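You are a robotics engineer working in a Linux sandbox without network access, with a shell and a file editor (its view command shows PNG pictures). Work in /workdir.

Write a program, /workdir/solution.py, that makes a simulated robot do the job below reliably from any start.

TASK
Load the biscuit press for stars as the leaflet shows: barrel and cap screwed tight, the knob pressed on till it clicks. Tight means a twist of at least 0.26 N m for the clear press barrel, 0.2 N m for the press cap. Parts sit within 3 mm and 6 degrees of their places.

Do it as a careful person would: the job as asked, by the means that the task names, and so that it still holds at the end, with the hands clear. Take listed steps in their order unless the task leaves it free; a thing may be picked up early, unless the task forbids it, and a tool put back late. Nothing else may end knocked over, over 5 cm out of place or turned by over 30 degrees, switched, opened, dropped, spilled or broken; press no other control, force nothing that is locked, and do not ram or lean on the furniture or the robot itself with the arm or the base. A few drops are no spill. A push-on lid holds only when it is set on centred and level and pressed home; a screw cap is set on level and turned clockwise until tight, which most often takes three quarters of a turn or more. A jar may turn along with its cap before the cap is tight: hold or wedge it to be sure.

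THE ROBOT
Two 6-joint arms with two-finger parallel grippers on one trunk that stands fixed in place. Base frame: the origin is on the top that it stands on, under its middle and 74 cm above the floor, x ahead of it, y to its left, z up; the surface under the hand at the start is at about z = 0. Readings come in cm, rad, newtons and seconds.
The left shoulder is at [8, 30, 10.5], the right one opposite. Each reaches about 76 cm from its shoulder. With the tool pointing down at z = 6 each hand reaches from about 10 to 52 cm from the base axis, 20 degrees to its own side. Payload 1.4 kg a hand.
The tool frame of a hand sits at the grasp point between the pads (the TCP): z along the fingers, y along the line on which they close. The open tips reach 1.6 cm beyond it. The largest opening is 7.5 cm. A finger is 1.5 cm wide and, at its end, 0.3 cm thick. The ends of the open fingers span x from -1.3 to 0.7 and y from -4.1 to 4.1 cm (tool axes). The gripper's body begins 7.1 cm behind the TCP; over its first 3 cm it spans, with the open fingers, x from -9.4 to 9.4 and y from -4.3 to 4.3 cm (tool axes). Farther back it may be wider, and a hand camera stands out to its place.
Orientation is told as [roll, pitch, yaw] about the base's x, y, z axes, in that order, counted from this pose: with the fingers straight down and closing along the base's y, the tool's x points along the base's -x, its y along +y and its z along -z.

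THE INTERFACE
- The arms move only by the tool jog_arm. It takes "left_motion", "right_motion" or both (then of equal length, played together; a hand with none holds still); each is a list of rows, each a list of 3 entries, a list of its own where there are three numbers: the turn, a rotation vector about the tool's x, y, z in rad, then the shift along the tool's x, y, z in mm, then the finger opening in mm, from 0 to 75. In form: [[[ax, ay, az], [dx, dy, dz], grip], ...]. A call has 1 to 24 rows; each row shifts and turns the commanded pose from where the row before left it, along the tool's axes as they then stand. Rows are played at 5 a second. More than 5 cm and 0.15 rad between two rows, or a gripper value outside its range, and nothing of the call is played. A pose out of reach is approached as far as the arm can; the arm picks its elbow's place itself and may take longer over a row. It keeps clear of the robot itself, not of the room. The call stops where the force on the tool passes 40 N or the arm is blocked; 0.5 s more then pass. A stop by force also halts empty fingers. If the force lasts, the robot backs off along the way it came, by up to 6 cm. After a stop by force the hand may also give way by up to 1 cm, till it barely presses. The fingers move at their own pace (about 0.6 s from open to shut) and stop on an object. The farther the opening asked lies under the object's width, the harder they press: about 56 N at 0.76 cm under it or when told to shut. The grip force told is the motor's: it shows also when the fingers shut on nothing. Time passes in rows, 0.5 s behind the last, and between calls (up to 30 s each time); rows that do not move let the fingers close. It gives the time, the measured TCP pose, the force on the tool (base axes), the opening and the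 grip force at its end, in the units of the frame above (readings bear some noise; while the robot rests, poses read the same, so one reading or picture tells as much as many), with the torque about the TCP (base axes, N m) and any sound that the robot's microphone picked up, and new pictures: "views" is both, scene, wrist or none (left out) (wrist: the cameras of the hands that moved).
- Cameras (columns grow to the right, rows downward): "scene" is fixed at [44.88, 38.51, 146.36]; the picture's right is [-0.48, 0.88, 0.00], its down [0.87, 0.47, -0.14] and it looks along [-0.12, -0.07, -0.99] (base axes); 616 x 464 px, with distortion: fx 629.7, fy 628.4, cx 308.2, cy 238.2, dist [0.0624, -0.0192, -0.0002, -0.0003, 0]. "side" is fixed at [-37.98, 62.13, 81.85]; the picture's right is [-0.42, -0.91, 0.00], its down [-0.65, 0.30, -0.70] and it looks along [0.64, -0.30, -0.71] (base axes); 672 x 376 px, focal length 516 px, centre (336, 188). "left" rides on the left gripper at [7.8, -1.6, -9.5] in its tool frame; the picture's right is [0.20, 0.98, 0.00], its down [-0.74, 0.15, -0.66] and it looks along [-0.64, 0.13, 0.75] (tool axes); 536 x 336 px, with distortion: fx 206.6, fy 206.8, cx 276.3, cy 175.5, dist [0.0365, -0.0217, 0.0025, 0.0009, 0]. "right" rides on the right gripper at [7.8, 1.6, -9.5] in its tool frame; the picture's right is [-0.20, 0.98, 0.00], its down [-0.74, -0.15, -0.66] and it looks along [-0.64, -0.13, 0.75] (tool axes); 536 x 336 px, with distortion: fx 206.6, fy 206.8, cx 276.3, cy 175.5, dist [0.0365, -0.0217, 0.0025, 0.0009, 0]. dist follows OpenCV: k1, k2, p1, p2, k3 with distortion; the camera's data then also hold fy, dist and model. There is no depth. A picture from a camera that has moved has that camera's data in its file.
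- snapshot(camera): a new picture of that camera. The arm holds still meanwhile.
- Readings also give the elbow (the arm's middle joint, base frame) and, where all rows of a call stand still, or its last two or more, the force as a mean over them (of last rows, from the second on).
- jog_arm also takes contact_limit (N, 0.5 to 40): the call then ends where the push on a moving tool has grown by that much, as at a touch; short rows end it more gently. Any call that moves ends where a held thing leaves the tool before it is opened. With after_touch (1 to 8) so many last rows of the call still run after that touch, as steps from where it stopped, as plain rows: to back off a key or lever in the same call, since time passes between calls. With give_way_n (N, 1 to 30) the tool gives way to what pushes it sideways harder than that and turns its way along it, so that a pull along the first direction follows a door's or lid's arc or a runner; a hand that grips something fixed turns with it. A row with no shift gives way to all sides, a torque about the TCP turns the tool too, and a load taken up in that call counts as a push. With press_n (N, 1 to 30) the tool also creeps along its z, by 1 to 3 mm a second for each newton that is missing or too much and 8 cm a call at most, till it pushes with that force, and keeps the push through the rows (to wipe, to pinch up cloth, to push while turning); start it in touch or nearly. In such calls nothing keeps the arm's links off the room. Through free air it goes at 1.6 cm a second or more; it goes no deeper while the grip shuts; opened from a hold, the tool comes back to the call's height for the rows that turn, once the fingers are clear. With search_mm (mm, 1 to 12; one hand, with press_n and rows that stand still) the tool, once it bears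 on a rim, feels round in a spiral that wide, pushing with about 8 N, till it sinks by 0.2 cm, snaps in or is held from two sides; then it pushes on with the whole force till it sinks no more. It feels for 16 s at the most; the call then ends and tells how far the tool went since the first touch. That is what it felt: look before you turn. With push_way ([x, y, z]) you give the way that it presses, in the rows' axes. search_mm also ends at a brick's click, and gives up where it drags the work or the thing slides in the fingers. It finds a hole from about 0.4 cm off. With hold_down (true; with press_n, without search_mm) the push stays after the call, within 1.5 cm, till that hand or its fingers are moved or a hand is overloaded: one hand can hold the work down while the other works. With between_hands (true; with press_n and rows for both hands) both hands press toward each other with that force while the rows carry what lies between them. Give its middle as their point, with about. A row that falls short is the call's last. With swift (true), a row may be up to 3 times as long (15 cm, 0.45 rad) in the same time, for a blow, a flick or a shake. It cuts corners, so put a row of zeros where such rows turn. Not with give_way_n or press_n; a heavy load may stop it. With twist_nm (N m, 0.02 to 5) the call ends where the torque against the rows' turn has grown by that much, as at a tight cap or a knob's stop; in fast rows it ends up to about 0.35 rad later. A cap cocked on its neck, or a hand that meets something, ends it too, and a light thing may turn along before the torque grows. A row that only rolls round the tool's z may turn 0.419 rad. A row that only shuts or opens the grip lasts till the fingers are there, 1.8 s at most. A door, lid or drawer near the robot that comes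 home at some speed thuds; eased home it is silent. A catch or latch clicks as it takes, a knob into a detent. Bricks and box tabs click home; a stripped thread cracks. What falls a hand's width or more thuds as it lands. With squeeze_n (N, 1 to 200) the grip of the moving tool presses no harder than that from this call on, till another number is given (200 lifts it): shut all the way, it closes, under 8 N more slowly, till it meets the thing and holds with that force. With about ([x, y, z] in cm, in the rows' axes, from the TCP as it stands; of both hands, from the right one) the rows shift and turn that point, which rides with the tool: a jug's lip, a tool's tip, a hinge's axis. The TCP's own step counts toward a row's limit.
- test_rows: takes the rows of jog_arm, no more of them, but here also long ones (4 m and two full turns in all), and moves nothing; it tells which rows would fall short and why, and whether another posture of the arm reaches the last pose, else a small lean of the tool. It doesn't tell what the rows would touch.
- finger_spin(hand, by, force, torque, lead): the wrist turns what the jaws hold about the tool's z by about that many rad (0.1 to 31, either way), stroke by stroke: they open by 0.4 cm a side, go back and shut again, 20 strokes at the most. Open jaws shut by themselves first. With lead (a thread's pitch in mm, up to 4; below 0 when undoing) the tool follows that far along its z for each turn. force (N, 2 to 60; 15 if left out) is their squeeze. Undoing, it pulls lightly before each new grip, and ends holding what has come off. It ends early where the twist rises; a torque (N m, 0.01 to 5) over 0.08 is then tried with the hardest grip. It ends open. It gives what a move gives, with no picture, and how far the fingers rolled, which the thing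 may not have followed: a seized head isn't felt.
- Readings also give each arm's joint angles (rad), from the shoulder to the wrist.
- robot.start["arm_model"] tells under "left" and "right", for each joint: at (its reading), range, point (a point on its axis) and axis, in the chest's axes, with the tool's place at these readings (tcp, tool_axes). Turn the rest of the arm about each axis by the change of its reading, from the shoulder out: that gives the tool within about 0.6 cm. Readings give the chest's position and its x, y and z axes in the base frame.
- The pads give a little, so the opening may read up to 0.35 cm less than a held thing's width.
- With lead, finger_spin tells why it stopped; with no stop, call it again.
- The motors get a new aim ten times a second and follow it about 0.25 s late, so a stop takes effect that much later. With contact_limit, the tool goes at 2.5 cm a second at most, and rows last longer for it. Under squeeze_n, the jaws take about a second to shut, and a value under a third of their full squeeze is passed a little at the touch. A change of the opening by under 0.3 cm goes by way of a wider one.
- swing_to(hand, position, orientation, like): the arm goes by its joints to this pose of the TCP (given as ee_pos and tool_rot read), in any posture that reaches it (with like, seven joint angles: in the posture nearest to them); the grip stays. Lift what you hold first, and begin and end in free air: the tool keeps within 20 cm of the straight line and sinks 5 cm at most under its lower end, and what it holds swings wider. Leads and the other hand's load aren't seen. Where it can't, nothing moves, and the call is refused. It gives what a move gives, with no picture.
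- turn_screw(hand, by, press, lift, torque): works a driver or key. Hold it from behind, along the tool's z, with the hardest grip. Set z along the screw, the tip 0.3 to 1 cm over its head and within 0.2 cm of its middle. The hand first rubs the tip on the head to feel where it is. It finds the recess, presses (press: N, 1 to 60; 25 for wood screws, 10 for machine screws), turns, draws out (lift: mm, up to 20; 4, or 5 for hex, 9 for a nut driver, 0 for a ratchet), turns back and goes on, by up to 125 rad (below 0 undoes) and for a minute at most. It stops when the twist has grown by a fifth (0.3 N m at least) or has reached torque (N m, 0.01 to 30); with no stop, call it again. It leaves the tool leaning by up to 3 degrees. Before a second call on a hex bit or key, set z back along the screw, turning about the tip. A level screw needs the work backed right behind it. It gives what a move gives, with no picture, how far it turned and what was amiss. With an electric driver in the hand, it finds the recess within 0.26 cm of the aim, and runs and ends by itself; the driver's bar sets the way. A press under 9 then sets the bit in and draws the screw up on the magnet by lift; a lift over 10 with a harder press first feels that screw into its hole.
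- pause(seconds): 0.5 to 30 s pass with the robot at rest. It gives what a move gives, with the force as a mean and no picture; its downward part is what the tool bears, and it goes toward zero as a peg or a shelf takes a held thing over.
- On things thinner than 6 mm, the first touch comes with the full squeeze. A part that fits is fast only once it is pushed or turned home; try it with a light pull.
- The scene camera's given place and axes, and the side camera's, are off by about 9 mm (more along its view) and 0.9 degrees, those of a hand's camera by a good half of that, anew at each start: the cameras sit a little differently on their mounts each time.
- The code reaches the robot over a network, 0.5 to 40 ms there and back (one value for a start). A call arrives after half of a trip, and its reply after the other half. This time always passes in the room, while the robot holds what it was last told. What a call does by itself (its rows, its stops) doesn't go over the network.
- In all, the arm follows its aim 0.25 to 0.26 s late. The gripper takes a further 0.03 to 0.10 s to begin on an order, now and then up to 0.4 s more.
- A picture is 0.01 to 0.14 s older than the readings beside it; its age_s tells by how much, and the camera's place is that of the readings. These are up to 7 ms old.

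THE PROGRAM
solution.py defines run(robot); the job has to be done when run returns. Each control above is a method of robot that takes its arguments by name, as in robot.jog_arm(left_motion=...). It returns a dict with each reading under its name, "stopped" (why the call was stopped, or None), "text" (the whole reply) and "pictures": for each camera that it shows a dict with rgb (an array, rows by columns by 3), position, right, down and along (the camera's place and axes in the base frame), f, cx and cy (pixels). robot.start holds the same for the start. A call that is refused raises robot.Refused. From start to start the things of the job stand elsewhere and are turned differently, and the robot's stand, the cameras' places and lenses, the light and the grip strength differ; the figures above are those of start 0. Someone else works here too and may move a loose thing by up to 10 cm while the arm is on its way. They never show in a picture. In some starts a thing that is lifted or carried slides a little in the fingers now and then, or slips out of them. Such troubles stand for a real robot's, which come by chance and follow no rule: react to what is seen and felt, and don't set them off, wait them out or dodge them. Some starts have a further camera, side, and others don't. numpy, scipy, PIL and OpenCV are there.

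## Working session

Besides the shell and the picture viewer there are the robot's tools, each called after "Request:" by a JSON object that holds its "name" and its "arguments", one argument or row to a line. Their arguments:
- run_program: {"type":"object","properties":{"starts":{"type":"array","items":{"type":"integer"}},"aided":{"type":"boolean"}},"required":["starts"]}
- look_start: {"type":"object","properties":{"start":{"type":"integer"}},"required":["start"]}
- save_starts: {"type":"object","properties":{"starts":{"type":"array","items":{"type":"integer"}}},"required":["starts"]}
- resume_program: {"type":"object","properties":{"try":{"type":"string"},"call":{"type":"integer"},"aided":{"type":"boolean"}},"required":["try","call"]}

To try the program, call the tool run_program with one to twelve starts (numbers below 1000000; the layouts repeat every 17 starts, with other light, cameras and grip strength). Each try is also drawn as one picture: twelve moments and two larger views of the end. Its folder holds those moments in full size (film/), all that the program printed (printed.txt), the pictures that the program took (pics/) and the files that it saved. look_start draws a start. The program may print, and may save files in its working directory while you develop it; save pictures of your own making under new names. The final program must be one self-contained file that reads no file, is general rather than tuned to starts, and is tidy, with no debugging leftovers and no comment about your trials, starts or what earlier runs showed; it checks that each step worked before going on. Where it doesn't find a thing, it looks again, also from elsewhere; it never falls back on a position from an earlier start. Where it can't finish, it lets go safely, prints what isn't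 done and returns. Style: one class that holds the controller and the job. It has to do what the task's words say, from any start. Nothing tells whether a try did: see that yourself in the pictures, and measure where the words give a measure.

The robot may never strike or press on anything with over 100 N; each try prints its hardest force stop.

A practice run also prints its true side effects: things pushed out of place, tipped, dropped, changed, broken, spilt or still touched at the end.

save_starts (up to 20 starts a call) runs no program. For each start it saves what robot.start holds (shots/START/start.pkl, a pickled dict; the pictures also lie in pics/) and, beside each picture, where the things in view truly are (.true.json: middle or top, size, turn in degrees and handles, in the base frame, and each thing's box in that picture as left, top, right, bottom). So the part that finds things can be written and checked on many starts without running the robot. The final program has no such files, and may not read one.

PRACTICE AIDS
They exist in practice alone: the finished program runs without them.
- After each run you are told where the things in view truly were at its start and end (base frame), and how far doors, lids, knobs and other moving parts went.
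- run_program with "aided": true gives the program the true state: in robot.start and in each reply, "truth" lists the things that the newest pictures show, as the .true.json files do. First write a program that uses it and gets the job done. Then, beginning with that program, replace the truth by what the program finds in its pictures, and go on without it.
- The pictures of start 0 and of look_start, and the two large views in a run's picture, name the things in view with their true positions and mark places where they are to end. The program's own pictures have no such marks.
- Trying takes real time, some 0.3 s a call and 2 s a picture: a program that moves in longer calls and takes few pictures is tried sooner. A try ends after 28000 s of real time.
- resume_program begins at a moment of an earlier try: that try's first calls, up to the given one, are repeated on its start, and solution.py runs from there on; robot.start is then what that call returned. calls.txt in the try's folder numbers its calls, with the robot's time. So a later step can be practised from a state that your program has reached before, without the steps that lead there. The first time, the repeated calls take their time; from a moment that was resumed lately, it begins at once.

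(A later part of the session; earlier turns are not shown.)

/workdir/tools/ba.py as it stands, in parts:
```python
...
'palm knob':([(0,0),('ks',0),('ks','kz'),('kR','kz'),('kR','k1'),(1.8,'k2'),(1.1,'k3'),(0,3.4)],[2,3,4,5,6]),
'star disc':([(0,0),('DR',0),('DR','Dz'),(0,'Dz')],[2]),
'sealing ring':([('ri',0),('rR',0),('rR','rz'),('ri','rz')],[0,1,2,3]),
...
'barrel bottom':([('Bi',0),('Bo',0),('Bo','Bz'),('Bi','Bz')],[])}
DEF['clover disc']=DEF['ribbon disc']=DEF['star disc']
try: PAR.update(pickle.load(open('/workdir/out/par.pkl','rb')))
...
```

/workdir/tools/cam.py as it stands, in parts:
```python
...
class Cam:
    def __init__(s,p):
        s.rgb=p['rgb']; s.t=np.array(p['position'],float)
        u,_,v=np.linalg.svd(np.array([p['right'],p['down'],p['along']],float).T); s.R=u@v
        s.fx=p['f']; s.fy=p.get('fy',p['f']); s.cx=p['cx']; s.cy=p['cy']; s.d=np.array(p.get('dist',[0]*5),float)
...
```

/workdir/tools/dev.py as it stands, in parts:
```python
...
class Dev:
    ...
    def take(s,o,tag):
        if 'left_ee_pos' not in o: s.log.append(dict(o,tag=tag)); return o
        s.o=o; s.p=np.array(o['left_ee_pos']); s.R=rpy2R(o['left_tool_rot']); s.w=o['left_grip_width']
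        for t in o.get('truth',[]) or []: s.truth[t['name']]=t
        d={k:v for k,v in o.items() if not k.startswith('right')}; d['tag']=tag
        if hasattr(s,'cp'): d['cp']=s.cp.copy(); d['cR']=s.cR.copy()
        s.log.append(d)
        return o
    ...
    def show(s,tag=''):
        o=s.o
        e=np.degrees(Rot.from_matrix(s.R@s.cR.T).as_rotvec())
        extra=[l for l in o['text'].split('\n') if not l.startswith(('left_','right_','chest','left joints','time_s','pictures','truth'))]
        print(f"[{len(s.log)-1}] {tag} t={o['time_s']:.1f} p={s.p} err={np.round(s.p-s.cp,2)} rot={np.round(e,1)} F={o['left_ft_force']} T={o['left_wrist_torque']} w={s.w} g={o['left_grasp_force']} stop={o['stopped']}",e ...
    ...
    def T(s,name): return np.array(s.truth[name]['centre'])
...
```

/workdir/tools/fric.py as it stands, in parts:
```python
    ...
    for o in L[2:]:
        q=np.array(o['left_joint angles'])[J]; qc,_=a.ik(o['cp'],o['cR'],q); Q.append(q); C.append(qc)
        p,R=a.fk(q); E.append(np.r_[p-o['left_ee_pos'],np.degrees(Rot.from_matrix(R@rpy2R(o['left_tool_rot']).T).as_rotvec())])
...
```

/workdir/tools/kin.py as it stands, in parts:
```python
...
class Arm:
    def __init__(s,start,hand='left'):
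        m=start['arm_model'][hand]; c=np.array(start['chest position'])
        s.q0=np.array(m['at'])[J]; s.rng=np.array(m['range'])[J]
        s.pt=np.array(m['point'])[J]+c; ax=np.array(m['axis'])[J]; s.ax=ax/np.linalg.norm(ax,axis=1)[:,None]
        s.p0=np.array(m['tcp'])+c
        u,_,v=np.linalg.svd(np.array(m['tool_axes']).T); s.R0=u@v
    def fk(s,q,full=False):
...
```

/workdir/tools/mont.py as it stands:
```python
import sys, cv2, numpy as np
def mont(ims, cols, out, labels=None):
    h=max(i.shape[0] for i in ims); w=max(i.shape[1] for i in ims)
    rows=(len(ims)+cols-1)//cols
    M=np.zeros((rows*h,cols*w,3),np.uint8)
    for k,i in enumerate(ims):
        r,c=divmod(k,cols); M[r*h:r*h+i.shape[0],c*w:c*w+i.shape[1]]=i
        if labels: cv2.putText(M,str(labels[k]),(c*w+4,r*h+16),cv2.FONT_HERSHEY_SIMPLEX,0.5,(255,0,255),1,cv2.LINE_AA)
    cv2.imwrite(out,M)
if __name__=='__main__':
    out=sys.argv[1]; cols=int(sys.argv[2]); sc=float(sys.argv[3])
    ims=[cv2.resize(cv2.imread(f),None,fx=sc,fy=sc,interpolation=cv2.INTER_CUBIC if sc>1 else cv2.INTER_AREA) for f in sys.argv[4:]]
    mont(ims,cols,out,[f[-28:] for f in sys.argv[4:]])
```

View /workdir/out/m.png

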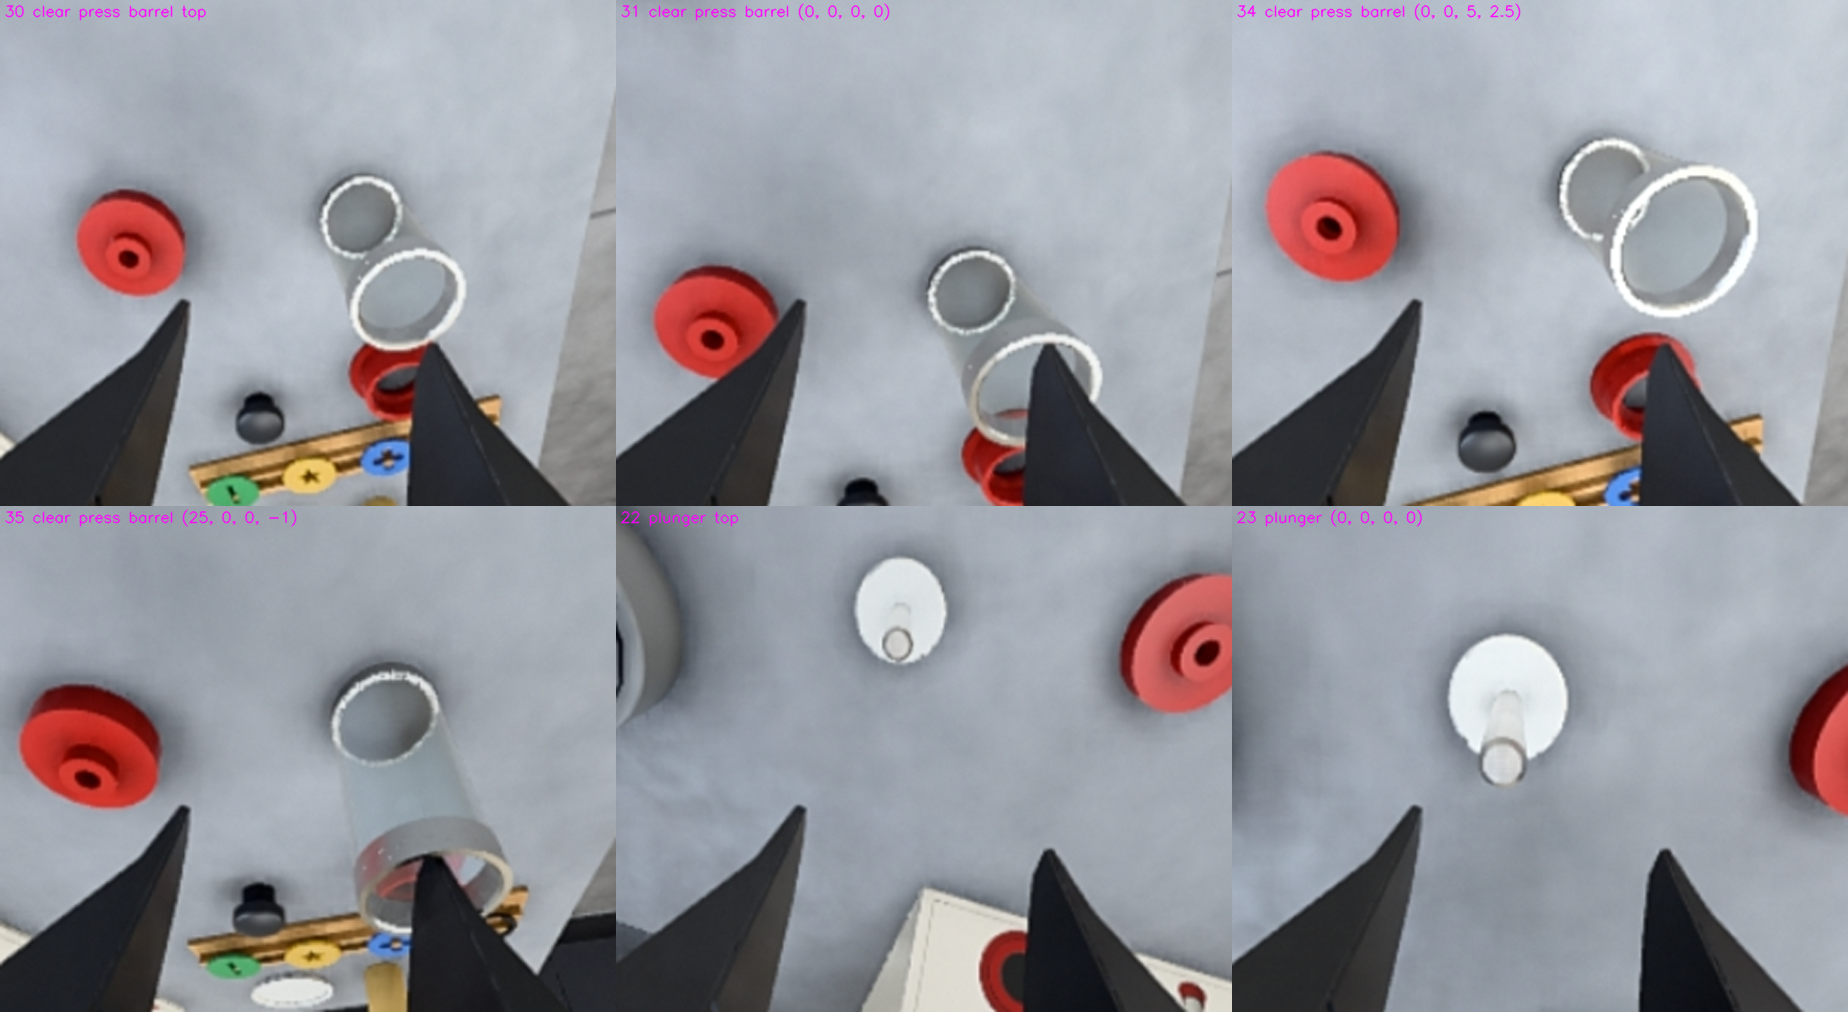

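```bash
mkdir -p /workdir/src && cd /workdir && cat > src/a_head.py <<'E'
"""Load the biscuit press for stars with the left arm, guided by its hand camera.

Every part is a body of revolution. Its outline is matched in the hand camera's pictures, and one Kalman
filter estimates from those matches both where the parts are and how the arm's readings differ from its true
pose. Lengths are in cm, angles in rad, poses are 4 x 4 matrices in the base frame.
"""
from types import SimpleNamespace as Record

import cv2
import numpy as np
from scipy.spatial.transform import Rotation

DEG = np.pi / 180
X, Y, Z = np.eye(3)
DOWN = np.diag([-1.0, 1.0, -1.0])           # tool axes with the fingers straight down
JOINTS = [0, 1, 3, 4, 5, 6]                 # the third of the seven listed joints is fixed
FRICTION = np.array([5, 7.5, 8, 5, 5, 5]) * 1e-3    # how far each joint trails its command

# Half sections (radius, height), outer side going up. A third entry marks a rounded corner.
DISC = [[(0, 0), (2.44, 0), (2.44, 0.38, 1), (0, 0.38)]]
PARTS = {
    'foot': ('red', [[(1.86, 0), (3.69, 0), (3.69, 0.47), (2.99, 0.47), (2.99, 3.2), (2.65, 3.2), (2.65, 1.38),
                      (1.86, 1.38)]]),
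    'star disc': ('yellow', DISC),
    'ring': ('black', [[(2.14, 0, 1), (2.49, 0, 1), (2.49, 0.32, 1), (2.14, 0.32, 1)]]),
    'barrel': ('clear', [[(2.26, 0), (2.45, 0), (2.45, 0.7), (2.26, 0.7)], [(2.45, 0.8, 1), (2.45, 9.5, 1)],
                         [(2.26, 9.6), (2.56, 9.6), (2.56, 11), (2.26, 11)]]),
    'dough': ('yellow', [[(0, 0), (1.82, 0, 1), (2.05, 0.3, 1), (2.05, 8.7, 1), (1.82, 9, 1), (0, 9)]]),
    'plunger': ('white', [[(0, 0), (2.13, 0), (2.13, 1.1), (0.49, 1.1, 1), (0.49, 9.78, 1), (0.4, 9.87), (0, 9.87)]]),
    'cap': ('red', [[(0.58, 0), (2.99, 0), (2.99, 1.7), (1.2, 1.7), (1.2, 2.75), (0.58, 2.75)]]),
    'sleeve': ('yellow', [[(0.6, 0), (1, 0), (1, 2.17), (0.6, 2.17)]]),
    'knob': ('black', [[(0, 0), (1.26, 0), (1.26, 1.98, 1), (1.97, 1.98, 1), (1.97, 2.82, 1), (1.8, 3.07, 1),
                        (1.1, 3.3, 1), (0, 3.4)]]),
    'ribbon disc': ('green', DISC),
    'clover disc': ('blue', DISC),
}

# One finger, with y counted from its inner face: the edges that the camera sees, and its bulk.
FINGER_EDGES = [((0.68, 2.2, -4.76), (0.68, 0.76, -1.33), 16), ((0.67, 0.71, -1.13), (0.66, 0.28, 1.33), 10),
                ((0.65, 0.25, 1.49), (0.53, 0.04, 1.57), 3), ((-1.44, 0.02, 0.47), (-3.8, 0.16, -2.13), 12)]
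FINGER_BULK = [(0.7, 0, 1.6), (0.7, 0.3, 1.6), (-0.9, 0, 1.4), (0.7, 2.4, -5.2), (0.7, 2.6, -7.4), (0.7, 0, -7.4),
               (-4.8, 0, -3), (-6, 2.4, -5.2)]

# The filter's state: errors of the arm and of the camera's mount, then six numbers for each part.
OFFSET, PLAY, SAG, STAND, WRIST, MOUNT = (slice(a, b) for a, b in
                                          ((0, 6), (6, 12), (12, 18), (18, 24), (24, 30), (30, 36)))
ARM_SPREAD = np.r_[[0.5 * DEG] + [2 * DEG] * 5, [0.1 * DEG] * 6, 0, [0.5 * DEG] * 3, 0, 0,
                   0.3, 0.3, 0.8, 1 * DEG, 1 * DEG, 0, [0.2] * 3, [1 * DEG] * 3, [0.55] * 3, [0.5 * DEG] * 3]


class Failed(Exception):
    """A step did not work."""


def norm(v):
    return np.linalg.norm(v, axis=-1)


def unit(v):
    return v / (norm(v)[..., None] + 1e-12)


def turn(vector):
    """Rotation matrices of rotation vectors."""
    vector = np.asarray(vector, float)
    k = np.cross(np.eye(3), vector[..., None, :])
    angle = norm(vector)[..., None, None] / np.pi
    return np.eye(3) + np.sinc(angle) * k + np.sinc(angle / 2) ** 2 / 2 * k @ k


def pose(position=(0, 0, 0), axes=np.eye(3)):
    out = np.zeros(np.broadcast_shapes(np.shape(position)[:-1], np.shape(axes)[:-2]) + (4, 4))
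    out[..., :3, :3], out[..., :3, 3], out[..., 3, 3] = axes, position, 1
    return out


def nudge(six):
    """The pose of a shift and a rotation vector."""
    return pose(six[..., :3], turn(six[..., 3:]))


def change(a, b):
    """The shift and rotation vector from pose a to pose b, in their common frame."""
    r = b[..., :3, :3] @ np.swapaxes(a[..., :3, :3], -1, -2)
    spin = Rotation.from_matrix(r.reshape(-1, 3, 3)).as_rotvec().reshape(r.shape[:-1])
    return np.concatenate([b[..., :3, 3] - a[..., :3, 3], spin], -1)


def apply(frame, points):
    """Points (n x 3) of a frame, or of each of a stack of frames, in the frame's parent."""
    return points @ np.swapaxes(frame[..., :3, :3], -1, -2) + frame[..., None, :3, 3]


def revolve(radius, height, angle):
    return np.stack(np.broadcast_arrays(radius * np.cos(angle), radius * np.sin(angle), height), -1)


def sample(image, pixels):
    """Values of an image at rows of sub-pixel places."""
    flat = pixels.reshape(-1, pixels.shape[-2], 2).astype(np.float32)
    blocks = [cv2.remap(image, flat[i:i + 30000], None, cv2.INTER_LINEAR, borderMode=cv2.BORDER_REPLICATE)
              for i in range(0, len(flat), 30000)]
    return np.concatenate(blocks).reshape(*pixels.shape[:-1], -1)


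inverse = np.linalg.inv


class BiscuitPress:
    """The controller of the left arm and the job that it does."""

    def __init__(self, robot):
        self.robot = robot
        start = robot.start
        model, chest = start['arm_model']['left'], np.array(start['chest position'])
        self.home = np.array(model['at'])[JOINTS]
        self.limits = np.array(model['range'])[JOINTS]
        self.pivots = np.array(model['point'])[JOINTS] + chest
        self.axes = unit(np.array(model['axis'])[JOINTS])
        self.home_tool = pose(model['tcp'] + chest, Rotation.from_matrix(np.transpose(model['tool_axes'])).as_matrix())
        self.base = self.pivots[0] * [1, 1, 0]

        self.parts = {name: self.make_part(name, slot) for slot, name in enumerate(PARTS)}
        spread = np.r_[ARM_SPREAD, np.zeros(6 * len(PARTS))]
        self.state, self.covariance = np.zeros(len(spread)), np.diag(spread ** 2)
        self.joints = np.array(start['left_joint angles'])[JOINTS]
        self.read(start)
        self.aim = self.reading(self.joints)
        self.opening = 7.5

        lens = start['pictures']['left']
        self.focal, self.centre = np.array([lens['f'], lens.get('fy', lens['f'])]), np.array([lens['cx'], lens['cy']])
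        self.distortion = lens.get('dist', [0] * 5)
        axes = Rotation.from_matrix(np.transpose([lens['right'], lens['down'], lens['along']])).as_matrix()
        self.mount = inverse(self.aim) @ pose(lens['position'], axes)
        self.views = []
        self.held = None

    # ------------------------------------------------------------------ the arm's geometry

    def links(self, joints):
        """How far each link has moved from its place in the arm model."""
        spin = turn(self.axes * (joints - self.home)[..., None])
        steps = pose(self.pivots - (spin @ self.pivots[..., None])[..., 0], spin)
        for j in range(1, 6):
            steps[..., j, :, :] = steps[..., j - 1, :, :] @ steps[..., j, :, :]
        return steps

    def reading(self, joints):
        """The tool's pose as the robot reads it at these joint angles."""
        return self.links(joints)[..., 5, :, :] @ self.home_tool

    def skeleton(self, joints):
        """A point on each joint's axis, and the axes."""
        links = self.links(joints)
        return apply(links, self.pivots[:, None])[..., 0, :], (links[..., :3, :3] @ self.axes[..., None])[..., 0]

    def tool(self, joints=None, state=None):
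        """The tool's true pose at these joint readings."""
        joints = self.joints if joints is None else joints
        state = self.state if state is None else state
        points, axes = self.skeleton(joints)
        weight = apply(self.reading(joints), np.array([[-4.4, 0, -12]]))
        load = (np.cross(weight - points, -Z) * axes).sum(-1) / 20 - [0, 1.3, 1, 0, 0, 0]
        bent = joints + state[..., OFFSET] + state[..., PLAY] + state[..., SAG] * load
        stand = pose(self.base) @ nudge(state[..., STAND]) @ pose(-self.base)
        return stand @ self.reading(bent) @ nudge(state[..., WRIST])

    def camera(self, joints, state=None):
        state = self.state if state is None else state
        return self.tool(joints, state) @ self.mount @ nudge(state[..., MOUNT])

    def solve(self, goal, guess=None):
        """Joint readings that put the tool truly at the goals, and how far they stay from the joints' ends."""
        if guess is None:
            wrist = apply(goal, np.array([[-4.4, 0, -16.0]]))[..., 0, :] - self.base
            guess = np.zeros(goal.shape[:-2] + (6,)) + [0, 0.1, 1.5, 1.2, np.pi / 2, 0]
            guess[..., 0] = -np.arctan2(wrist[..., 1], wrist[..., 0])
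            guess[..., 5] = (change(self.reading(guess), goal)[..., 3:] * self.axes[5]).sum(-1)
        joints, scale = np.zeros(goal.shape[:-2] + (6,)) + guess, np.array([0.05, 0.05, 0.05, 1, 1, 1])
        for _ in range(20):
            tool, (points, axes) = self.tool(joints), self.skeleton(joints)
            miss = change(tool, goal) * scale
            if np.abs(miss).max() < 1e-4:
                break
            rates = np.concatenate([np.cross(axes, tool[..., None, :3, 3] - points), axes], -1) * scale
            step = np.linalg.solve(rates @ np.swapaxes(rates, -1, -2) + 1e-4 * np.eye(6), rates @ miss[..., None])[..., 0]
            joints = joints + step / np.maximum(1, np.abs(step).max(-1, keepdims=True) / 0.5)
        joints = (joints + np.pi) % (2 * np.pi) - np.pi
        room = np.minimum(joints - self.limits[:, 0], self.limits[:, 1] - joints).min(-1)
        return joints, np.where(np.abs(miss).max(-1) < 2e-3, room, -1.0)

E
cat > src/b_vision.py <<'E'
    # ------------------------------------------------------------------ the parts

    @staticmethod
    def make_part(name, slot):
        """Sample a part's section: its rims, its sides, its skin and a map of where it is solid."""
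        colour, sections = PARTS[name]
        radius, height = (max(corner[k] for section in sections for corner in section) for k in (0, 1))
        solid = np.zeros((int(height * 50) + 10, int(radius * 50) + 10), np.uint8)
        rims, sides, skin = [], [], []
        for section in sections:
            corners = np.array([corner[:2] for corner in section], float)
            along = np.roll(corners, -1, 0) - corners
            normals = unit(along)[:, ::-1] * [1, -1]
            filled = np.where(corners == [0, -1], -0.1, corners)
            cv2.fillPoly(solid, [np.int32(np.round((filled * 50 + 4) * 16))], 1, shift=4)
            for i, corner in enumerate(corners):
                count = max(20, int(corner[0] * 28)) if corner[0] else 0
                rims += [(*corner, (k + 0.5) * 2 * np.pi / count, *normals[i - 1], *normals[i], len(section[i]) == 2)
                         for k in range(count)]
                count = int(norm(along[i]) / 0.22)
                for k in range(count):
                    r, z = corner + along[i] * (k + 0.5) / count
                    if r and len(section) + i > 2:
                        sides.append((r, z, *normals[i]))
                        skin += [(r, z, (len(skin) + j) * 2.4, *normals[i]) for j in range(int(r * 6))]
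        skin = np.array(skin)[np.linspace(0, len(skin) - 1, 120).astype(int)]
        first = len(ARM_SPREAD) + 6 * slot
        return Record(name=name, colour=colour, radius=radius, height=height, rims=np.array(rims).T,
                      sides=np.array(sides).T, skin=skin.T, solid=cv2.erode(solid, np.ones((3, 3))) > 0,
                      slot=slice(first, first + 6), rest=None, parent=None, misses=0)

    def known(self):
        return [part for part in self.parts.values() if part.rest is not None]

    def where(self, part, joints=None, state=None):
        """A part's pose: z along its axis, the origin in the middle of its lower end."""
        state = self.state if state is None else state
        return self.frame_of(part.parent, joints, state) @ nudge(state[..., part.slot]) @ part.rest

    def frame_of(self, parent, joints=None, state=None):
        if parent == 'hand':
            return self.tool(joints, state)
        return self.where(self.parts[parent], joints, state) if parent else np.eye(4)

    def assume(self, part, local, spread, parent=None, pivot=None):
        """Take a part to be at a pose in its parent's frame, give or take a shift and a turn about the pivot."""
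        pivot = local[:3, 3] if pivot is None else np.array(pivot, float)
        part.parent, part.rest, part.misses = parent, pose(-pivot) @ local, 0
        self.state[part.slot] = [*pivot, 0, 0, 0]
        self.covariance[part.slot] = self.covariance[:, part.slot] = 0
        self.doubt(part, spread)

    def doubt(self, part, spread):
        self.covariance[part.slot, part.slot] += np.diag(np.square(spread))

    @staticmethod
    def blocks(part, points, eye):
        """Whether the part lies on the way from each point to the eye, all in the part's frame."""
        ways, middle, size = unit(eye - points), Z * part.height / 2, np.hypot(part.radius, part.height / 2)
        nearest = ((middle - points) * ways).sum(1)
        close = (norm(points + nearest[:, None] * ways - middle) < size) & (nearest > -size)
        steps = np.maximum(nearest[close, None] - size, 0.07) + np.arange(0, 2 * size, 0.1)
        trail = points[close, None] + steps[..., None] * ways[close, None]
        cells = np.int32(np.stack([trail[..., 2], np.hypot(trail[..., 0], trail[..., 1])], -1) * 50 + 4.5)
        cells = np.clip(cells, 0, np.array(part.solid.shape) - 1)
        close[close] = part.solid[cells[..., 0], cells[..., 1]].any(1)
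        return close

    def outline(self, part, eye):
        """Points on the part's edges, their directions, and points on its skin, as seen from the eye."""
        out, bearing = np.hypot(eye[0], eye[1]), np.arctan2(eye[1], eye[0])

        def faces(r, z, angle, nr, nz):
            return nr * (out * np.cos(angle) - r) + nz * (eye[2] - z) > 0

        r, z, angle = part.rims[:3]
        before, after = faces(r, z, angle, *part.rims[3:5]), faces(r, z, angle, *part.rims[5:7])
        shown = (before != after) | (before & (part.rims[7] > 0))
        points = [revolve(r, z, bearing + angle)[shown]]
        along = [revolve(1, 0, bearing + angle + np.pi / 2)[shown]]
        r, z, nr, nz = part.sides
        cosine = (nr * r + nz * (z - eye[2])) / (nr * out + 1e-9)
        shown = np.abs(cosine) < 1
        for side in (1, -1):
            angle = bearing + side * np.arccos(cosine[shown])
            points.append(revolve(r[shown], z[shown], angle))
            along.append(revolve(-nz[shown], nr[shown], angle))
        r, z, angle = part.skin[:3]
        skin = revolve(r, z, bearing + angle)[faces(*part.skin)]
        points, along = np.vstack(points), np.vstack(along)
        shown = ~self.blocks(part, points, eye)
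        return points[shown], along[shown], skin[~self.blocks(part, skin, eye)]

    # ------------------------------------------------------------------ pictures

    def project(self, points):
        """Pixels of points in the camera's frame."""
        flat = points[..., :2] / np.maximum(points[..., 2:], 0.1)
        r2 = np.minimum(flat[..., :1] ** 2 + flat[..., 1:] ** 2, 3)
        k1, k2, p1, p2, k3 = self.distortion
        gain = 1 + r2 * (k1 + r2 * (k2 + r2 * k3)) + 2 * np.clip(flat @ [p2, p1], -1, 1)[..., None]
        return (flat * gain + r2 * [p2, p1]) * self.focal + self.centre

    def develop(self, picture):
        """Prepare a picture of the hand camera: its colours, and the direction of its edges, sharp and blurred."""
        image = cv2.GaussianBlur(picture['rgb'].astype(np.float32), (0, 0), 0.7)
        dx, dy = (cv2.Sobel(image, -1, k, 1 - k, scale=0.125) for k in (1, 0))
        xx, xy, yy = (dx * dx).sum(2), (dx * dy).sum(2), (dy * dy).sum(2)
        grain = np.dstack([xx - yy, 2 * xy]) / (xx + yy + 40)[..., None]
        view = Record(joints=self.joints, width=self.width, image=image, grain=grain,
                      soft=cv2.GaussianBlur(grain, (0, 0), 2) * 1.5)
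        self.mask_hand(view)
        return view

    def mask_hand(self, view):
        """Mark the pixels that the hand leaves free."""
        free = np.zeros(view.image.shape[:2], np.uint8)
        free[2:, 2:-2] = 1
        seen = inverse(self.mount @ nudge(self.state[MOUNT]))
        for side in (1, -1):
            corners = self.project(apply(seen, (np.array(FINGER_BULK) + Y * view.width / 2) * [1, side, 1]))
            cv2.fillConvexPoly(free, cv2.convexHull(np.int32(np.round(corners))), 0)
        free[int(self.project(apply(seen, np.array([[0.7, 0, -5.6]])))[0, 1]):] = 0
        view.free = cv2.erode(free, np.ones((5, 5))) > 0

    @staticmethod
    def unmasked(view, pixels):
        cells = np.int32(np.clip(pixels + 0.5, 0, np.array(view.free.shape[::-1]) - 1))
        return view.free[cells[..., 1], cells[..., 0]]

    def sight(self, part, seen, view, others=()):
        """What a view should show of a part whose pose in the camera's frame is `seen`, in that frame."""
        points, along, skin = self.outline(part, inverse(seen)[:3, 3])
        stride = max(1, int(norm(seen[:3, 3]) / 18), len(points) // 200)
        points, along, skin = apply(seen, points[::stride]), along[::stride] @ seen[:3, :3].T, apply(seen, skin)
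        both = np.vstack([points, skin])
        shown = self.unmasked(view, self.project(both))
        for other, placed in others:
            if other is not part and shown.any():
                back = inverse(placed)
                shown[shown] = ~self.blocks(other, apply(back, both[shown]), back[:3, 3])
        shown, skin = shown[:len(points)], skin[shown[len(points):]]
        return Record(points=points[shown], normals=self.normals(points[shown], along[shown]), skin=skin,
                      share=shown.mean() if len(shown) else 0, middle=apply(seen, Z[None] * part.height / 2)[0])

    def normals(self, points, along):
        return unit(self.project(points + 0.01 * along) - self.project(points))[:, ::-1] * [1, -1]

    def finger_sight(self, view, seen):
        """The same for the fingers, given the tool's pose in the camera's frame."""
        points = np.vstack([np.linspace(a, b, count) for a, b, count in FINGER_EDGES]) + Y * view.width / 2
        along = np.vstack([[np.subtract(b, a)] * count for a, b, count in FINGER_EDGES])
        points = apply(seen, np.vstack([points, points * [1, -1, 1]]))
        along = np.vstack([along, along * [1, -1, 1]]) @ seen[:3, :3].T
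        return Record(points=points, normals=self.normals(points, along), skin=points[:0], share=1, middle=seen[:3, 3])

    @staticmethod
    def coloured(values, colour):
        """How well pixel values fit a colour, from 0 to 1."""
        r, g, b = np.moveaxis(values + 8, -1, 0)
        margin = {'red': lambda: (r - np.maximum(g, b)) / r - 0.15,
                  'yellow': lambda: np.minimum((g - b) / r - 0.06, np.minimum(g / r - 0.55, 1.08 - g / r)),
                  'green': lambda: np.minimum((g - r) / g - 0.12, (g - b) / g - 0.03),
                  'blue': lambda: np.minimum((b - r) / b - 0.18, (b - g) / b - 0.05),
                  'black': lambda: (150 - np.maximum(r, b)) / 400,
                  'white': lambda: np.minimum(np.minimum(r, b) / 255 - 0.5, 0.3 - np.abs(r - b) / r),
                  'clear': lambda: np.minimum(g / 255 - 0.15, 0.4 - np.abs(r - b) / r)}[colour]()
        return np.clip(margin / 0.08, 0, 1)

    def evidence(self, view, sight, colour, moves, soft=False):
        """How well a view bears out a sight, from 0 to 1, for each of some small moves about its middle."""
        def pixels(points, most):
            points = points[::1 + len(points) // most]
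            return self.project(points + moves[:, None, :3] + np.cross(moves[:, None, 3:], points - sight.middle))

        nx, ny = sight.normals[::1 + len(sight.points) // 70].T
        grain = sample(view.soft if soft else view.grain, pixels(sight.points, 70))
        score = np.maximum((grain[..., 0] * (nx * nx - ny * ny) + grain[..., 1] * 2 * nx * ny).mean(1), 0)
        if len(sight.skin) > 3:
            score = score * self.coloured(sample(view.image, pixels(sight.skin, 24)), colour).mean(1)
        return score

    def lock_on(self, view, sight, colour, covariance):
        """The likeliest move of a sight within its uncertainty, and the evidence for it."""
        values, vectors = np.linalg.eigh(covariance)
        root = vectors * np.sqrt(np.maximum(values, 0))
        shift = self.project(sight.points + root.T[:, None, :3] + np.cross(root.T[:, None, 3:], sight.points - sight.middle))
        blur = np.sqrt((norm(shift - self.project(sight.points)) ** 2).mean(1)) + 1e-6
        random, best, reach = np.random.default_rng(0), np.zeros((1, 6)), 1.5 * blur.max()
        while True:
            count = int(np.clip(30 * reach ** 2, 60, 2000))
            tries = best[np.arange(count) % len(best)] + random.normal(size=(count, 6)) * np.minimum(1.5, reach / blur)
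            tries = np.vstack([best, tries])
            score = self.evidence(view, sight, colour, tries @ root.T, soft=reach > 2.5)
            order = np.argsort(0.006 * (tries ** 2).sum(1) - score)
            if reach < 0.7:
                return root @ tries[order[0]], score[order[0]]
            best, reach = tries[order[:5]], min(reach / 2, 3)

    @staticmethod
    def find_edges(view, pixels, normals, reach):
        """Along each normal: how far off the likeliest edge is, and its contrast (above 0 if it brightens)."""
        steps = np.arange(-reach - 0.75, reach + 0.8, 0.25)
        lines = pixels[:, None] + steps[:, None] * normals[:, None]
        profile = sum(sample(view.image, lines + k * normals[:, None, ::-1] * [1, -1]) for k in (-1, 0, 1)) / 3
        slope = profile[:, 4:] - profile[:, :-4]
        contrast, steps = norm(slope), steps[2:-2]
        peaks = (contrast[:, 1:-1] >= contrast[:, :-2]) & (contrast[:, 1:-1] > contrast[:, 2:])
        merit = peaks * np.sqrt(contrast[:, 1:-1]) * np.exp(-(steps[1:-1] / reach) ** 2)
        row, at = np.arange(len(pixels)), merit.argmax(1) + 1
        a, b, c = contrast[row, at - 1], contrast[row, at], contrast[row, at + 1]
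        offset = steps[at] + 0.125 * (a - c) / np.minimum(a - 2 * b + c, -1e-3)
        found = merit.max(1) > 0
        return offset * found, b * np.sign(slope[row, at].sum(1)) * found

    # ------------------------------------------------------------------ the filter

    def predict(self, view, state, names):
        """For the named parts and the fingers: their sights, and how these move with the state."""
        states = state + 1e-5 * np.eye(len(state) + 1, len(state), -1)
        tool = self.tool(view.joints, states)
        back = inverse(tool @ self.mount @ nudge(states[:, MOUNT]))
        seen = {part.name: back @ self.where(part, view.joints, states) for part in self.known()}
        others = [(self.parts[name], poses[0]) for name, poses in seen.items()]
        seen['fingers'], sights = back @ tool, {}
        for name in names:
            poses = seen[name]
            sight = (self.finger_sight(view, poses[0]) if name == 'fingers' else
                     self.sight(self.parts[name], poses[0], view, others))
            if len(sight.points) >= 8:
                poses = poses @ pose(apply(inverse(poses[0]), sight.middle[None])[0])
                sight.rates = change(poses[0], poses[1:]).T / 1e-5
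                sights[name] = sight
        return sights

    def measure(self, view, sights, reach, moves=None):
        """The information matrix and vector that the edges near some sights give about a change of the state."""
        matrix, vector = np.zeros_like(self.covariance), np.zeros_like(self.state)
        for name, sight in sights.items():
            move = moves[name] if moves else np.zeros(6)
            arms = sight.points - sight.middle
            points = sight.points + move[:3] + np.cross(move[3:], arms)
            pixels = self.project(points)
            offset, contrast = self.find_edges(view, pixels, sight.normals, reach)
            pull = np.stack([((self.project(points + 1e-3 * e) - pixels) * sight.normals).sum(1) for e in (X, Y, Z)], 1) / 1e-3
            rows = np.c_[pull, np.cross(arms, pull), np.sign(contrast)]     # the last column: bright sides bloom
            weight = contrast ** 2 / (contrast ** 2 + 150) / (1 + (offset / (0.4 * reach)) ** 2) / 0.7 ** 2
            weight *= min(1, 120 / (weight.sum() + 1e-9))
            h, g = rows.T @ (rows * weight[:, None]), rows.T @ (weight * (offset + rows[:, :6] @ move))
            bloom = h[:6, 6] / (h[6, 6] + 1 / 0.25 ** 2)
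            matrix += sight.rates.T @ (h[:6, :6] - np.outer(bloom, h[6, :6])) @ sight.rates
            vector += sight.rates.T @ (g[:6] - bloom * g[6])
        return matrix, vector

    def fuse(self, matrix, vector, around):
        """The state and covariance after a measurement that was taken around another state."""
        covariance = np.linalg.solve(np.eye(len(around)) + self.covariance @ matrix, self.covariance)
        covariance = (covariance + covariance.T) / 2
        return self.state + covariance @ (vector + matrix @ (around - self.state)), covariance

    def drift(self, moved):
        """The play in the joints changes as they move."""
        keep = np.ones(len(self.state))
        keep[PLAY] = np.exp(-np.abs(moved) / 0.05 - norm(moved) / 0.5)
        self.state, self.covariance = self.state * keep, self.covariance * np.outer(keep, keep)
        self.covariance[PLAY, PLAY] += np.diag((1 - keep[PLAY] ** 2) * ARM_SPREAD[PLAY] ** 2)

    def track(self, view):
        """Match the known parts in a view and update the filter. Notes the evidence for each in the view."""
        names = [part.name for part in self.known()] + ['fingers'] * (self.held is None)
        sights, moves, view.shown = self.predict(view, self.state, names), {}, {}
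        for name, sight in sights.items():
            colour = PARTS[name][0] if name in PARTS else None
            move, score = self.lock_on(view, sight, colour, sight.rates @ self.covariance @ sight.rates.T)
            view.shown[name] = Record(score=score, share=sight.share, distance=norm(sight.middle))
            if score > SEEN and sight.share > 0.2:
                moves[name] = move
        view.matched = list(moves)
        state, sights = self.state, {name: sights[name] for name in moves}
        for reach in (2.5, 2, 1.5):
            state, covariance = self.fuse(*self.measure(view, sights, reach, moves), state)
            sights, moves = self.predict(view, state, view.matched) if reach > 1.5 else None, None
        self.state, self.covariance = state, covariance
        self.mask_hand(view)

    def read(self, reply):
        joints = np.array(reply['left_joint angles'])[JOINTS]
        self.drift(joints - self.joints)
        self.joints, self.reply = joints, reply
        self.width = min(reply['left_grip_width'], 7.5)

SEEN=0.25
E
cat > tools/off1.py <<'E'
# offline: track recorded views with parts initialised from the truth
import sys,pickle,time; sys.path.insert(0,'/workdir/tools')
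exec(open('/workdir/src/a_head.py').read()+open('/workdir/src/b_vision.py').read())
from mont import mont
np.set_printoptions(precision=2,suppress=True,linewidth=220)
NAMES={'press foot':'foot','star disc':'star disc','sealing ring':'ring','clear press barrel':'barrel','roll of chilled dough':'dough','plunger':'plunger','press cap':'cap','brass stop sleeve':'sleeve','palm knob':'knob','ribbon disc':'ribbon disc','clover disc':'clover disc'}
def overlay(B,v,k=1.5):
    im=cv2.resize(np.uint8(v.image[...,::-1].clip(0,255)),None,fx=k,fy=k,interpolation=cv2.INTER_CUBIC)
    for n,s in B.predict(v,B.state,[p.name for p in B.known()]+['fingers']).items():
        for u in B.project(s.points): cv2.circle(im,tuple(np.round(((u+.5)*k-.5)*16).astype(int)),9,(0,200,0) if n in v.matched else (255,0,255),-1,cv2.LINE_AA,4)
    return im
if __name__=='__main__':
  fixed=float(sys.argv[1])
  for run in sys.argv[2:]:
    L=[o for o in pickle.load(open(run+'/log.pkl','rb')) if 'left_ee_pos' in o]; B=BiscuitPress(Record(start=L[0])); T={}; ims=[]; t0=time.time()
    for i,o in enumerate(L):
        B.read(o)
        for t in o.get('truth') or []:
            n=NAMES.get(t['name']); p=np.array([*t['centre'][:2],t['foot_top_z'][0]])
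            if n and t['tilt']==0 and (n not in T or norm(T[n]-p)>.15): T[n]=p; B.assume(B.parts[n],pose(p),[fixed,fixed,.02,0,0,0])
        if 'left' not in (o.get('pictures') or {}) or abs(o['left_ft_force'][2])>8: continue
        v=B.develop(o['pictures']['left']); B.track(v); ims.append(overlay(B,v,1))
        if len(sys.argv)==3: print(i,' '.join(f"{n[:4]}:{s.score:.2f}({s.share:.1f})" for n,s in v.shown.items()))
    x=B.state; print(run,f'{(time.time()-t0)/len(ims):.2f}s','off',x[OFFSET]/DEG,'sag',x[SAG][1:4]/DEG,'stand',x[STAND][:3],x[STAND][3:5]/DEG,'wrist',x[WRIST][:3],x[WRIST][3:]/DEG)
    print('  err',{n[:4]:(B.where(B.parts[n])[:2,3]-p[:2]).round(2).tolist() for n,p in T.items()})
  mont(ims[::max(1,len(ims)//9)][:9],3,'/workdir/out/m.png')
E
python3 tools/off1.py 0.3 runs/005_start6
```

```text
0 foot:0.78(1.0) star:0.84(0.3) ring:0.75(1.0) doug:0.82(0.6) knob:0.89(1.0) ribb:0.89(1.0) clov:0.75(1.0) fing:0.93(1.0)
2 foot:0.67(0.9) star:0.84(0.6) ring:0.66(1.0) barr:0.60(1.0) doug:0.81(0.6) cap:0.85(0.8) knob:0.81(0.4) clov:0.70(1.0) fing:0.86(1.0)
3 foot:0.66(0.8) ring:0.69(0.7) barr:0.69(1.0) doug:0.86(0.6) cap:0.85(0.8) knob:0.76(0.8) ribb:0.81(0.6) clov:0.68(1.0) fing:0.89(1.0)
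4 foot:0.69(0.8) ring:0.50(0.3) barr:0.63(1.0) doug:0.88(0.3) cap:0.86(0.8) knob:0.81(1.0) ribb:0.81(1.0) clov:0.74(0.8) fing:0.86(1.0)
5 foot:0.67(0.7) star:0.83(0.7) barr:0.66(1.0) cap:0.85(0.8) knob:0.78(1.0) ribb:0.79(1.0) fing:0.77(1.0)
6 foot:0.68(0.9) star:0.79(1.0) barr:0.70(1.0) cap:0.85(0.8) knob:0.81(1.0) ribb:0.81(1.0) fing:0.41(1.0)
8 foot:0.76(1.0) star:0.81(1.0) ring:0.74(1.0) knob:0.87(1.0) ribb:0.83(1.0) clov:0.89(0.4) fing:0.89(1.0)
9 foot:0.75(0.7) star:0.86(0.6) ring:0.93(0.1) knob:0.78(0.8) ribb:0.85(0.5) fing:0.74(1.0)
10 foot:0.73(0.9) star:0.78(1.0) ring:0.88(1.0) knob:0.82(0.6) ribb:0.77(0.3) clov:0.93(0.2) fing:0.85(1.0)
13 foot:0.74(1.0) star:0.79(0.3) ring:0.69(1.0) barr:0.69(0.9) doug:0.82(0.5) cap:0.86(1.0) knob:0.83(0.4) ribb:0.77(0.4) clov:0.85(1.0) fing:0.83(1.0)
14 foot:0.80(0.6) barr:0.65(0.4) plun:0.79(0.2) cap:0.85(1.0) fing:0.95(1.0)
15 foot:0.85(0.3) barr:0.73(0.0) cap:0.82(0.9) knob:0.85(0.3) fing:0.90(1.0)
17 foot:0.17(0.3) star:0.84(1.0) barr:0.66(0.9) doug:0.86(0.5) plun:0.73(1.0) cap:0.88(0.6) slee:0.74(1.0) knob:0.75(1.0) ribb:0.75(1.0) clov:0.82(1.0) fing:0.94(1.0)
18 foot:0.03(0.4) barr:0.61(0.6) plun:0.73(0.6) slee:0.69(1.0) knob:0.81(0.5) fing:0.94(1.0)
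19 star:0.96(0.3) barr:0.69(0.3) plun:0.70(0.7) cap:0.90(0.5) slee:0.84(1.0) knob:0.72(1.0) fing:0.92(1.0)
20 foot:0.78(0.1) star:0.82(1.0) barr:0.59(0.3) plun:0.47(0.8) cap:0.86(0.5) slee:0.74(1.0) knob:0.74(1.0) ribb:0.81(0.4) fing:0.90(1.0)
22 plun:0.68(1.0) cap:0.89(1.0) knob:0.80(0.8) ribb:0.78(1.0) fing:0.89(1.0)
23 plun:0.73(1.0) cap:0.90(1.0) fing:0.95(1.0)
24 plun:0.67(1.0) cap:0.88(1.0) fing:0.96(1.0)
26 foot:0.74(1.0) star:0.83(1.0) ring:0.87(1.0) doug:0.90(1.0) cap:0.95(0.1) knob:0.83(1.0) ribb:0.75(0.4) clov:0.76(1.0) fing:0.91(1.0)
27 foot:0.86(0.6) star:0.93(0.2) cap:0.87(0.7) knob:0.82(0.5) clov:0.75(0.8) fing:0.88(1.0)
28 foot:0.83(0.3) star:0.85(0.6) doug:0.90(0.3) cap:0.87(0.6) knob:0.76(0.5) clov:0.71(1.0) fing:0.86(1.0)
30 foot:0.61(0.5) star:0.81(1.0) barr:0.76(1.0) doug:0.85(0.2) plun:0.81(0.5) cap:0.87(1.0) knob:0.80(1.0) ribb:0.77(1.0) clov:0.85(0.7) fing:0.92(1.0)
31 foot:0.56(0.4) barr:0.70(0.9) plun:0.80(0.7) cap:0.89(0.7) knob:0.76(0.7) fing:0.93(1.0)
34 foot:0.73(0.5) star:0.82(0.6) barr:0.76(1.0) cap:0.86(1.0) knob:0.82(1.0) clov:0.89(0.4) fing:0.91(1.0)
35 foot:0.20(0.2) star:0.82(1.0) barr:0.56(0.9) doug:0.83(0.4) plun:0.91(0.1) cap:0.85(1.0) knob:0.75(1.0) ribb:0.71(1.0) clov:0.73(0.5) fing:0.85(1.0)
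38 foot:0.60(0.6) barr:0.72(0.9) plun:0.87(0.8) cap:0.83(0.4) slee:0.87(0.9) knob:0.80(0.8) fing:0.91(1.0)
40 foot:0.90(0.0) star:0.85(1.0) ring:0.91(0.5) doug:0.86(1.0) knob:0.95(0.7) ribb:0.80(1.0) clov:0.83(1.0) fing:0.73(1.0)
41 foot:0.97(0.0) star:0.82(0.9) doug:0.86(0.4) knob:0.84(1.0) ribb:0.70(0.5) clov:0.76(0.6) fing:0.80(1.0)
43 foot:0.87(0.2) star:0.85(1.0) ring:0.86(1.0) doug:0.89(1.0) knob:0.98(0.4) ribb:0.86(1.0) clov:0.74(1.0) fing:0.74(1.0)
44 foot:0.71(0.7) star:0.91(0.5) ring:0.85(1.0) doug:0.84(0.5) knob:0.90(1.0) ribb:0.85(0.7) clov:0.87(0.7) fing:0.82(1.0)
runs/005_start6 0.13s off [-0.08  1.27 -0.61  3.17 -0.62 -0.63] sag [0.07 0.22 0.71] stand [ 1.16 -0.03 -0.61] [-0.11 -1.26] wrist [ 0.01  0.07 -0.22] [-0.08 -0.18 -0.11]
  err {'foot': [-0.16, 0.01], 'star': [0.04, -0.04], 'ring': [-0.09, 0.06], 'doug': [-0.01, 0.02], 'plun': [-0.23, -0.13], 'slee': [-0.21, -0.01], 'barr': [-0.18, 0.02], 'cap': [-0.21, -0.06], 'knob': [-0.07, -0.03], 'clov': [0.01, 0.03], 'ribb': [0.09, -0.12]}
```

View /workdir/out/m.png

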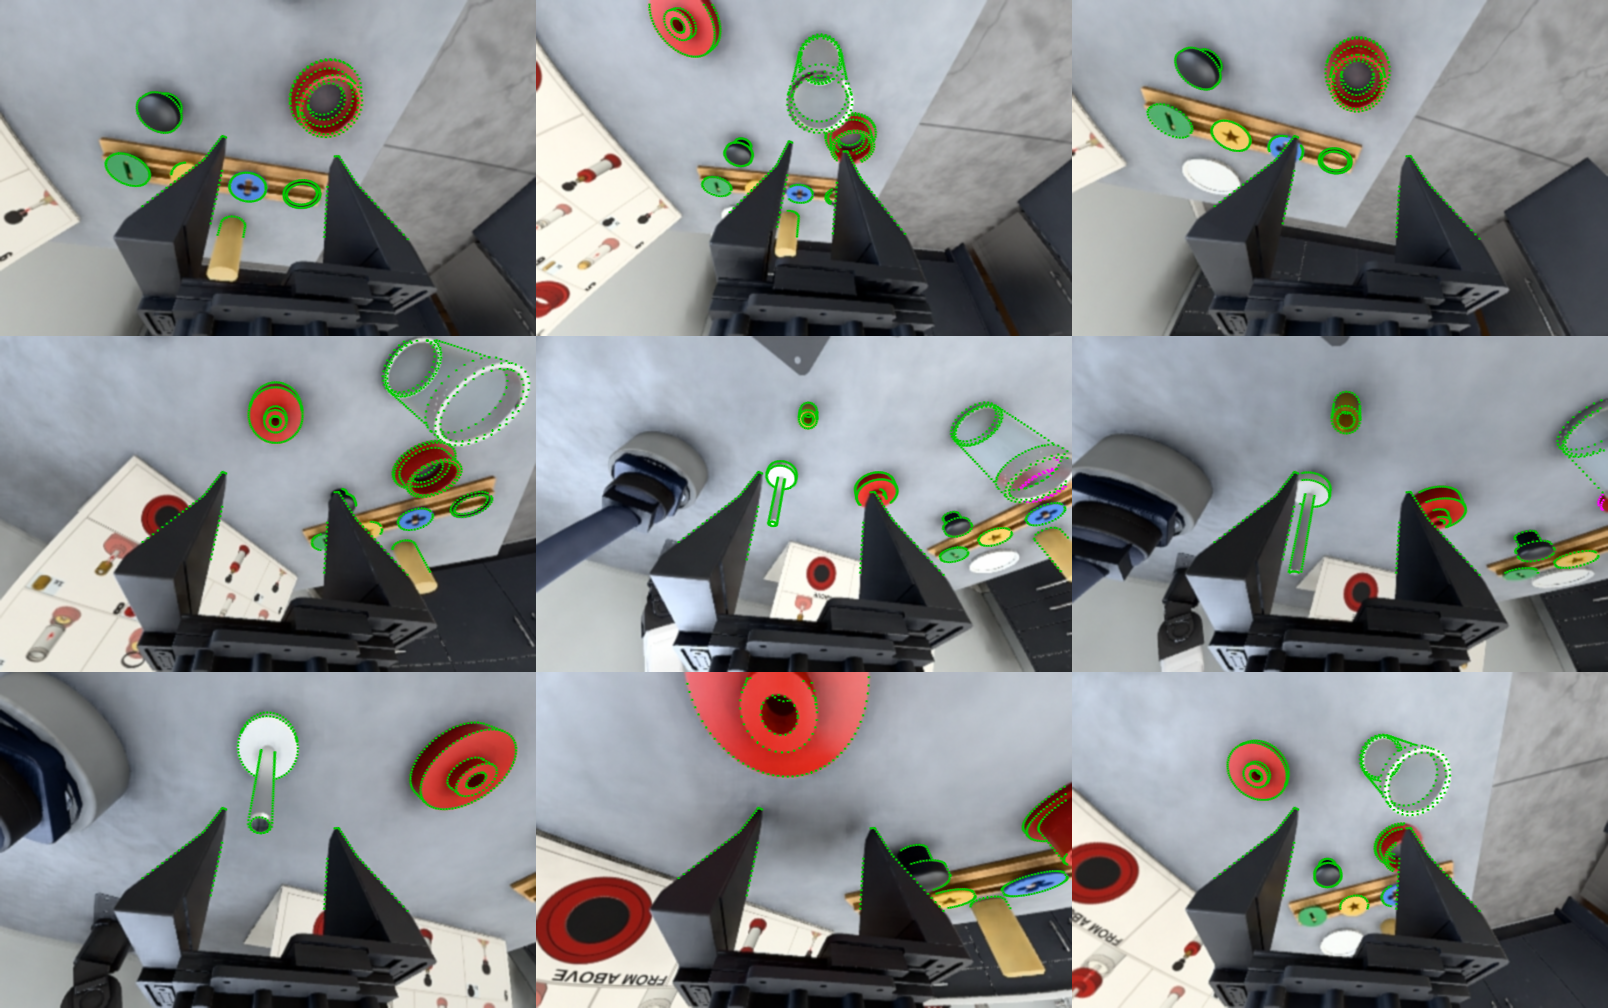

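```bash
cd /workdir && sed -i 's/0.3, 0.3, 0.8, 1 \* DEG, 1 \* DEG, 0, \[0.2\]/1.2, 1.2, 0.8, 1 * DEG, 1 * DEG, 0, [0.3]/; s/np.r_\[\[0.5 \* DEG\] + \[2 \* DEG\] \* 5/np.r_[[1.5 * DEG] + [2.5 * DEG] * 5/' src/a_head.py && python3 tools/off1.py 0.04 runs/005_start6 runs/004_start1 runs/006_start{0,3,5,7,11,13} | grep -v err
```

```text
runs/005_start6 0.12s off [-0.06  1.09 -0.29  2.99 -0.58 -0.51] sag [0.12 0.11 1.  ] stand [ 1.36 -0.06 -0.53] [-0.01 -1.16] wrist [ 0.04  0.08 -0.2 ] [-0.05 -0.16  0.03]
runs/004_start1 0.12s off [0.14 0.06 0.41 3.11 1.19 2.94] sag [0.25 0.11 0.47] stand [ 1.46 -0.1  -0.39] [-0.11 -0.57] wrist [-0.07 -0.05 -0.09] [ 0.24 -0.15 -0.45]
runs/006_start0 0.10s off [-0.58  0.94 -0.4   0.02 -1.71  0.53] sag [-0.04  0.04 -0.03] stand [ 0.12  0.13 -0.55] [ 0.02 -1.58] wrist [-0.04  0.11 -0.03] [ 0.27  0.09 -0.21]
runs/006_start3 0.11s off [0.53 0.86 0.03 3.41 2.58 0.33] sag [-0.25  0.08  0.51] stand [ 1.45 -0.32 -0.56] [-0.34 -0.85] wrist [-0.1  -0.07 -0.15] [ 0.14 -0.54 -0.12]
runs/006_start5 0.13s off [ 0.01  0.79 -0.06  1.66  0.96 -1.37] sag [0.12 0.01 0.23] stand [ 0.87 -0.46 -0.51] [-0.2  -1.36] wrist [-0.03  0.06 -0.04] [-0.15 -0.07  0.14]
runs/006_start7 0.13s off [-0.87  0.55 -0.45 -2.35 -1.92 -1.7 ] sag [-0.05  0.04  0.2 ] stand [-1.37 -0.07  0.03] [ 0.05 -0.7 ] wrist [-0.12  0.    0.17] [ 0.33 -0.41  0.13]
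runs/006_start11 0.13s off [-0.53  0.02 -0.64 -3.59 -1.33 -1.09] sag [0.28 0.01 0.15] stand [-1.99  0.1  -0.13] [ 0.16 -0.51] wrist [-0.3  -0.    0.13] [ 0.5  -0.1   0.06]
runs/006_start13 0.13s off [-0.27  0.11 -0.49  1.47  0.14 -2.03] sag [0.05 0.05 0.19] stand [ 0.46 -0.28 -0.68] [-0.12 -0.54] wrist [-0.14 -0.02 -0.09] [ 0.02 -0.16  0.3 ]
```

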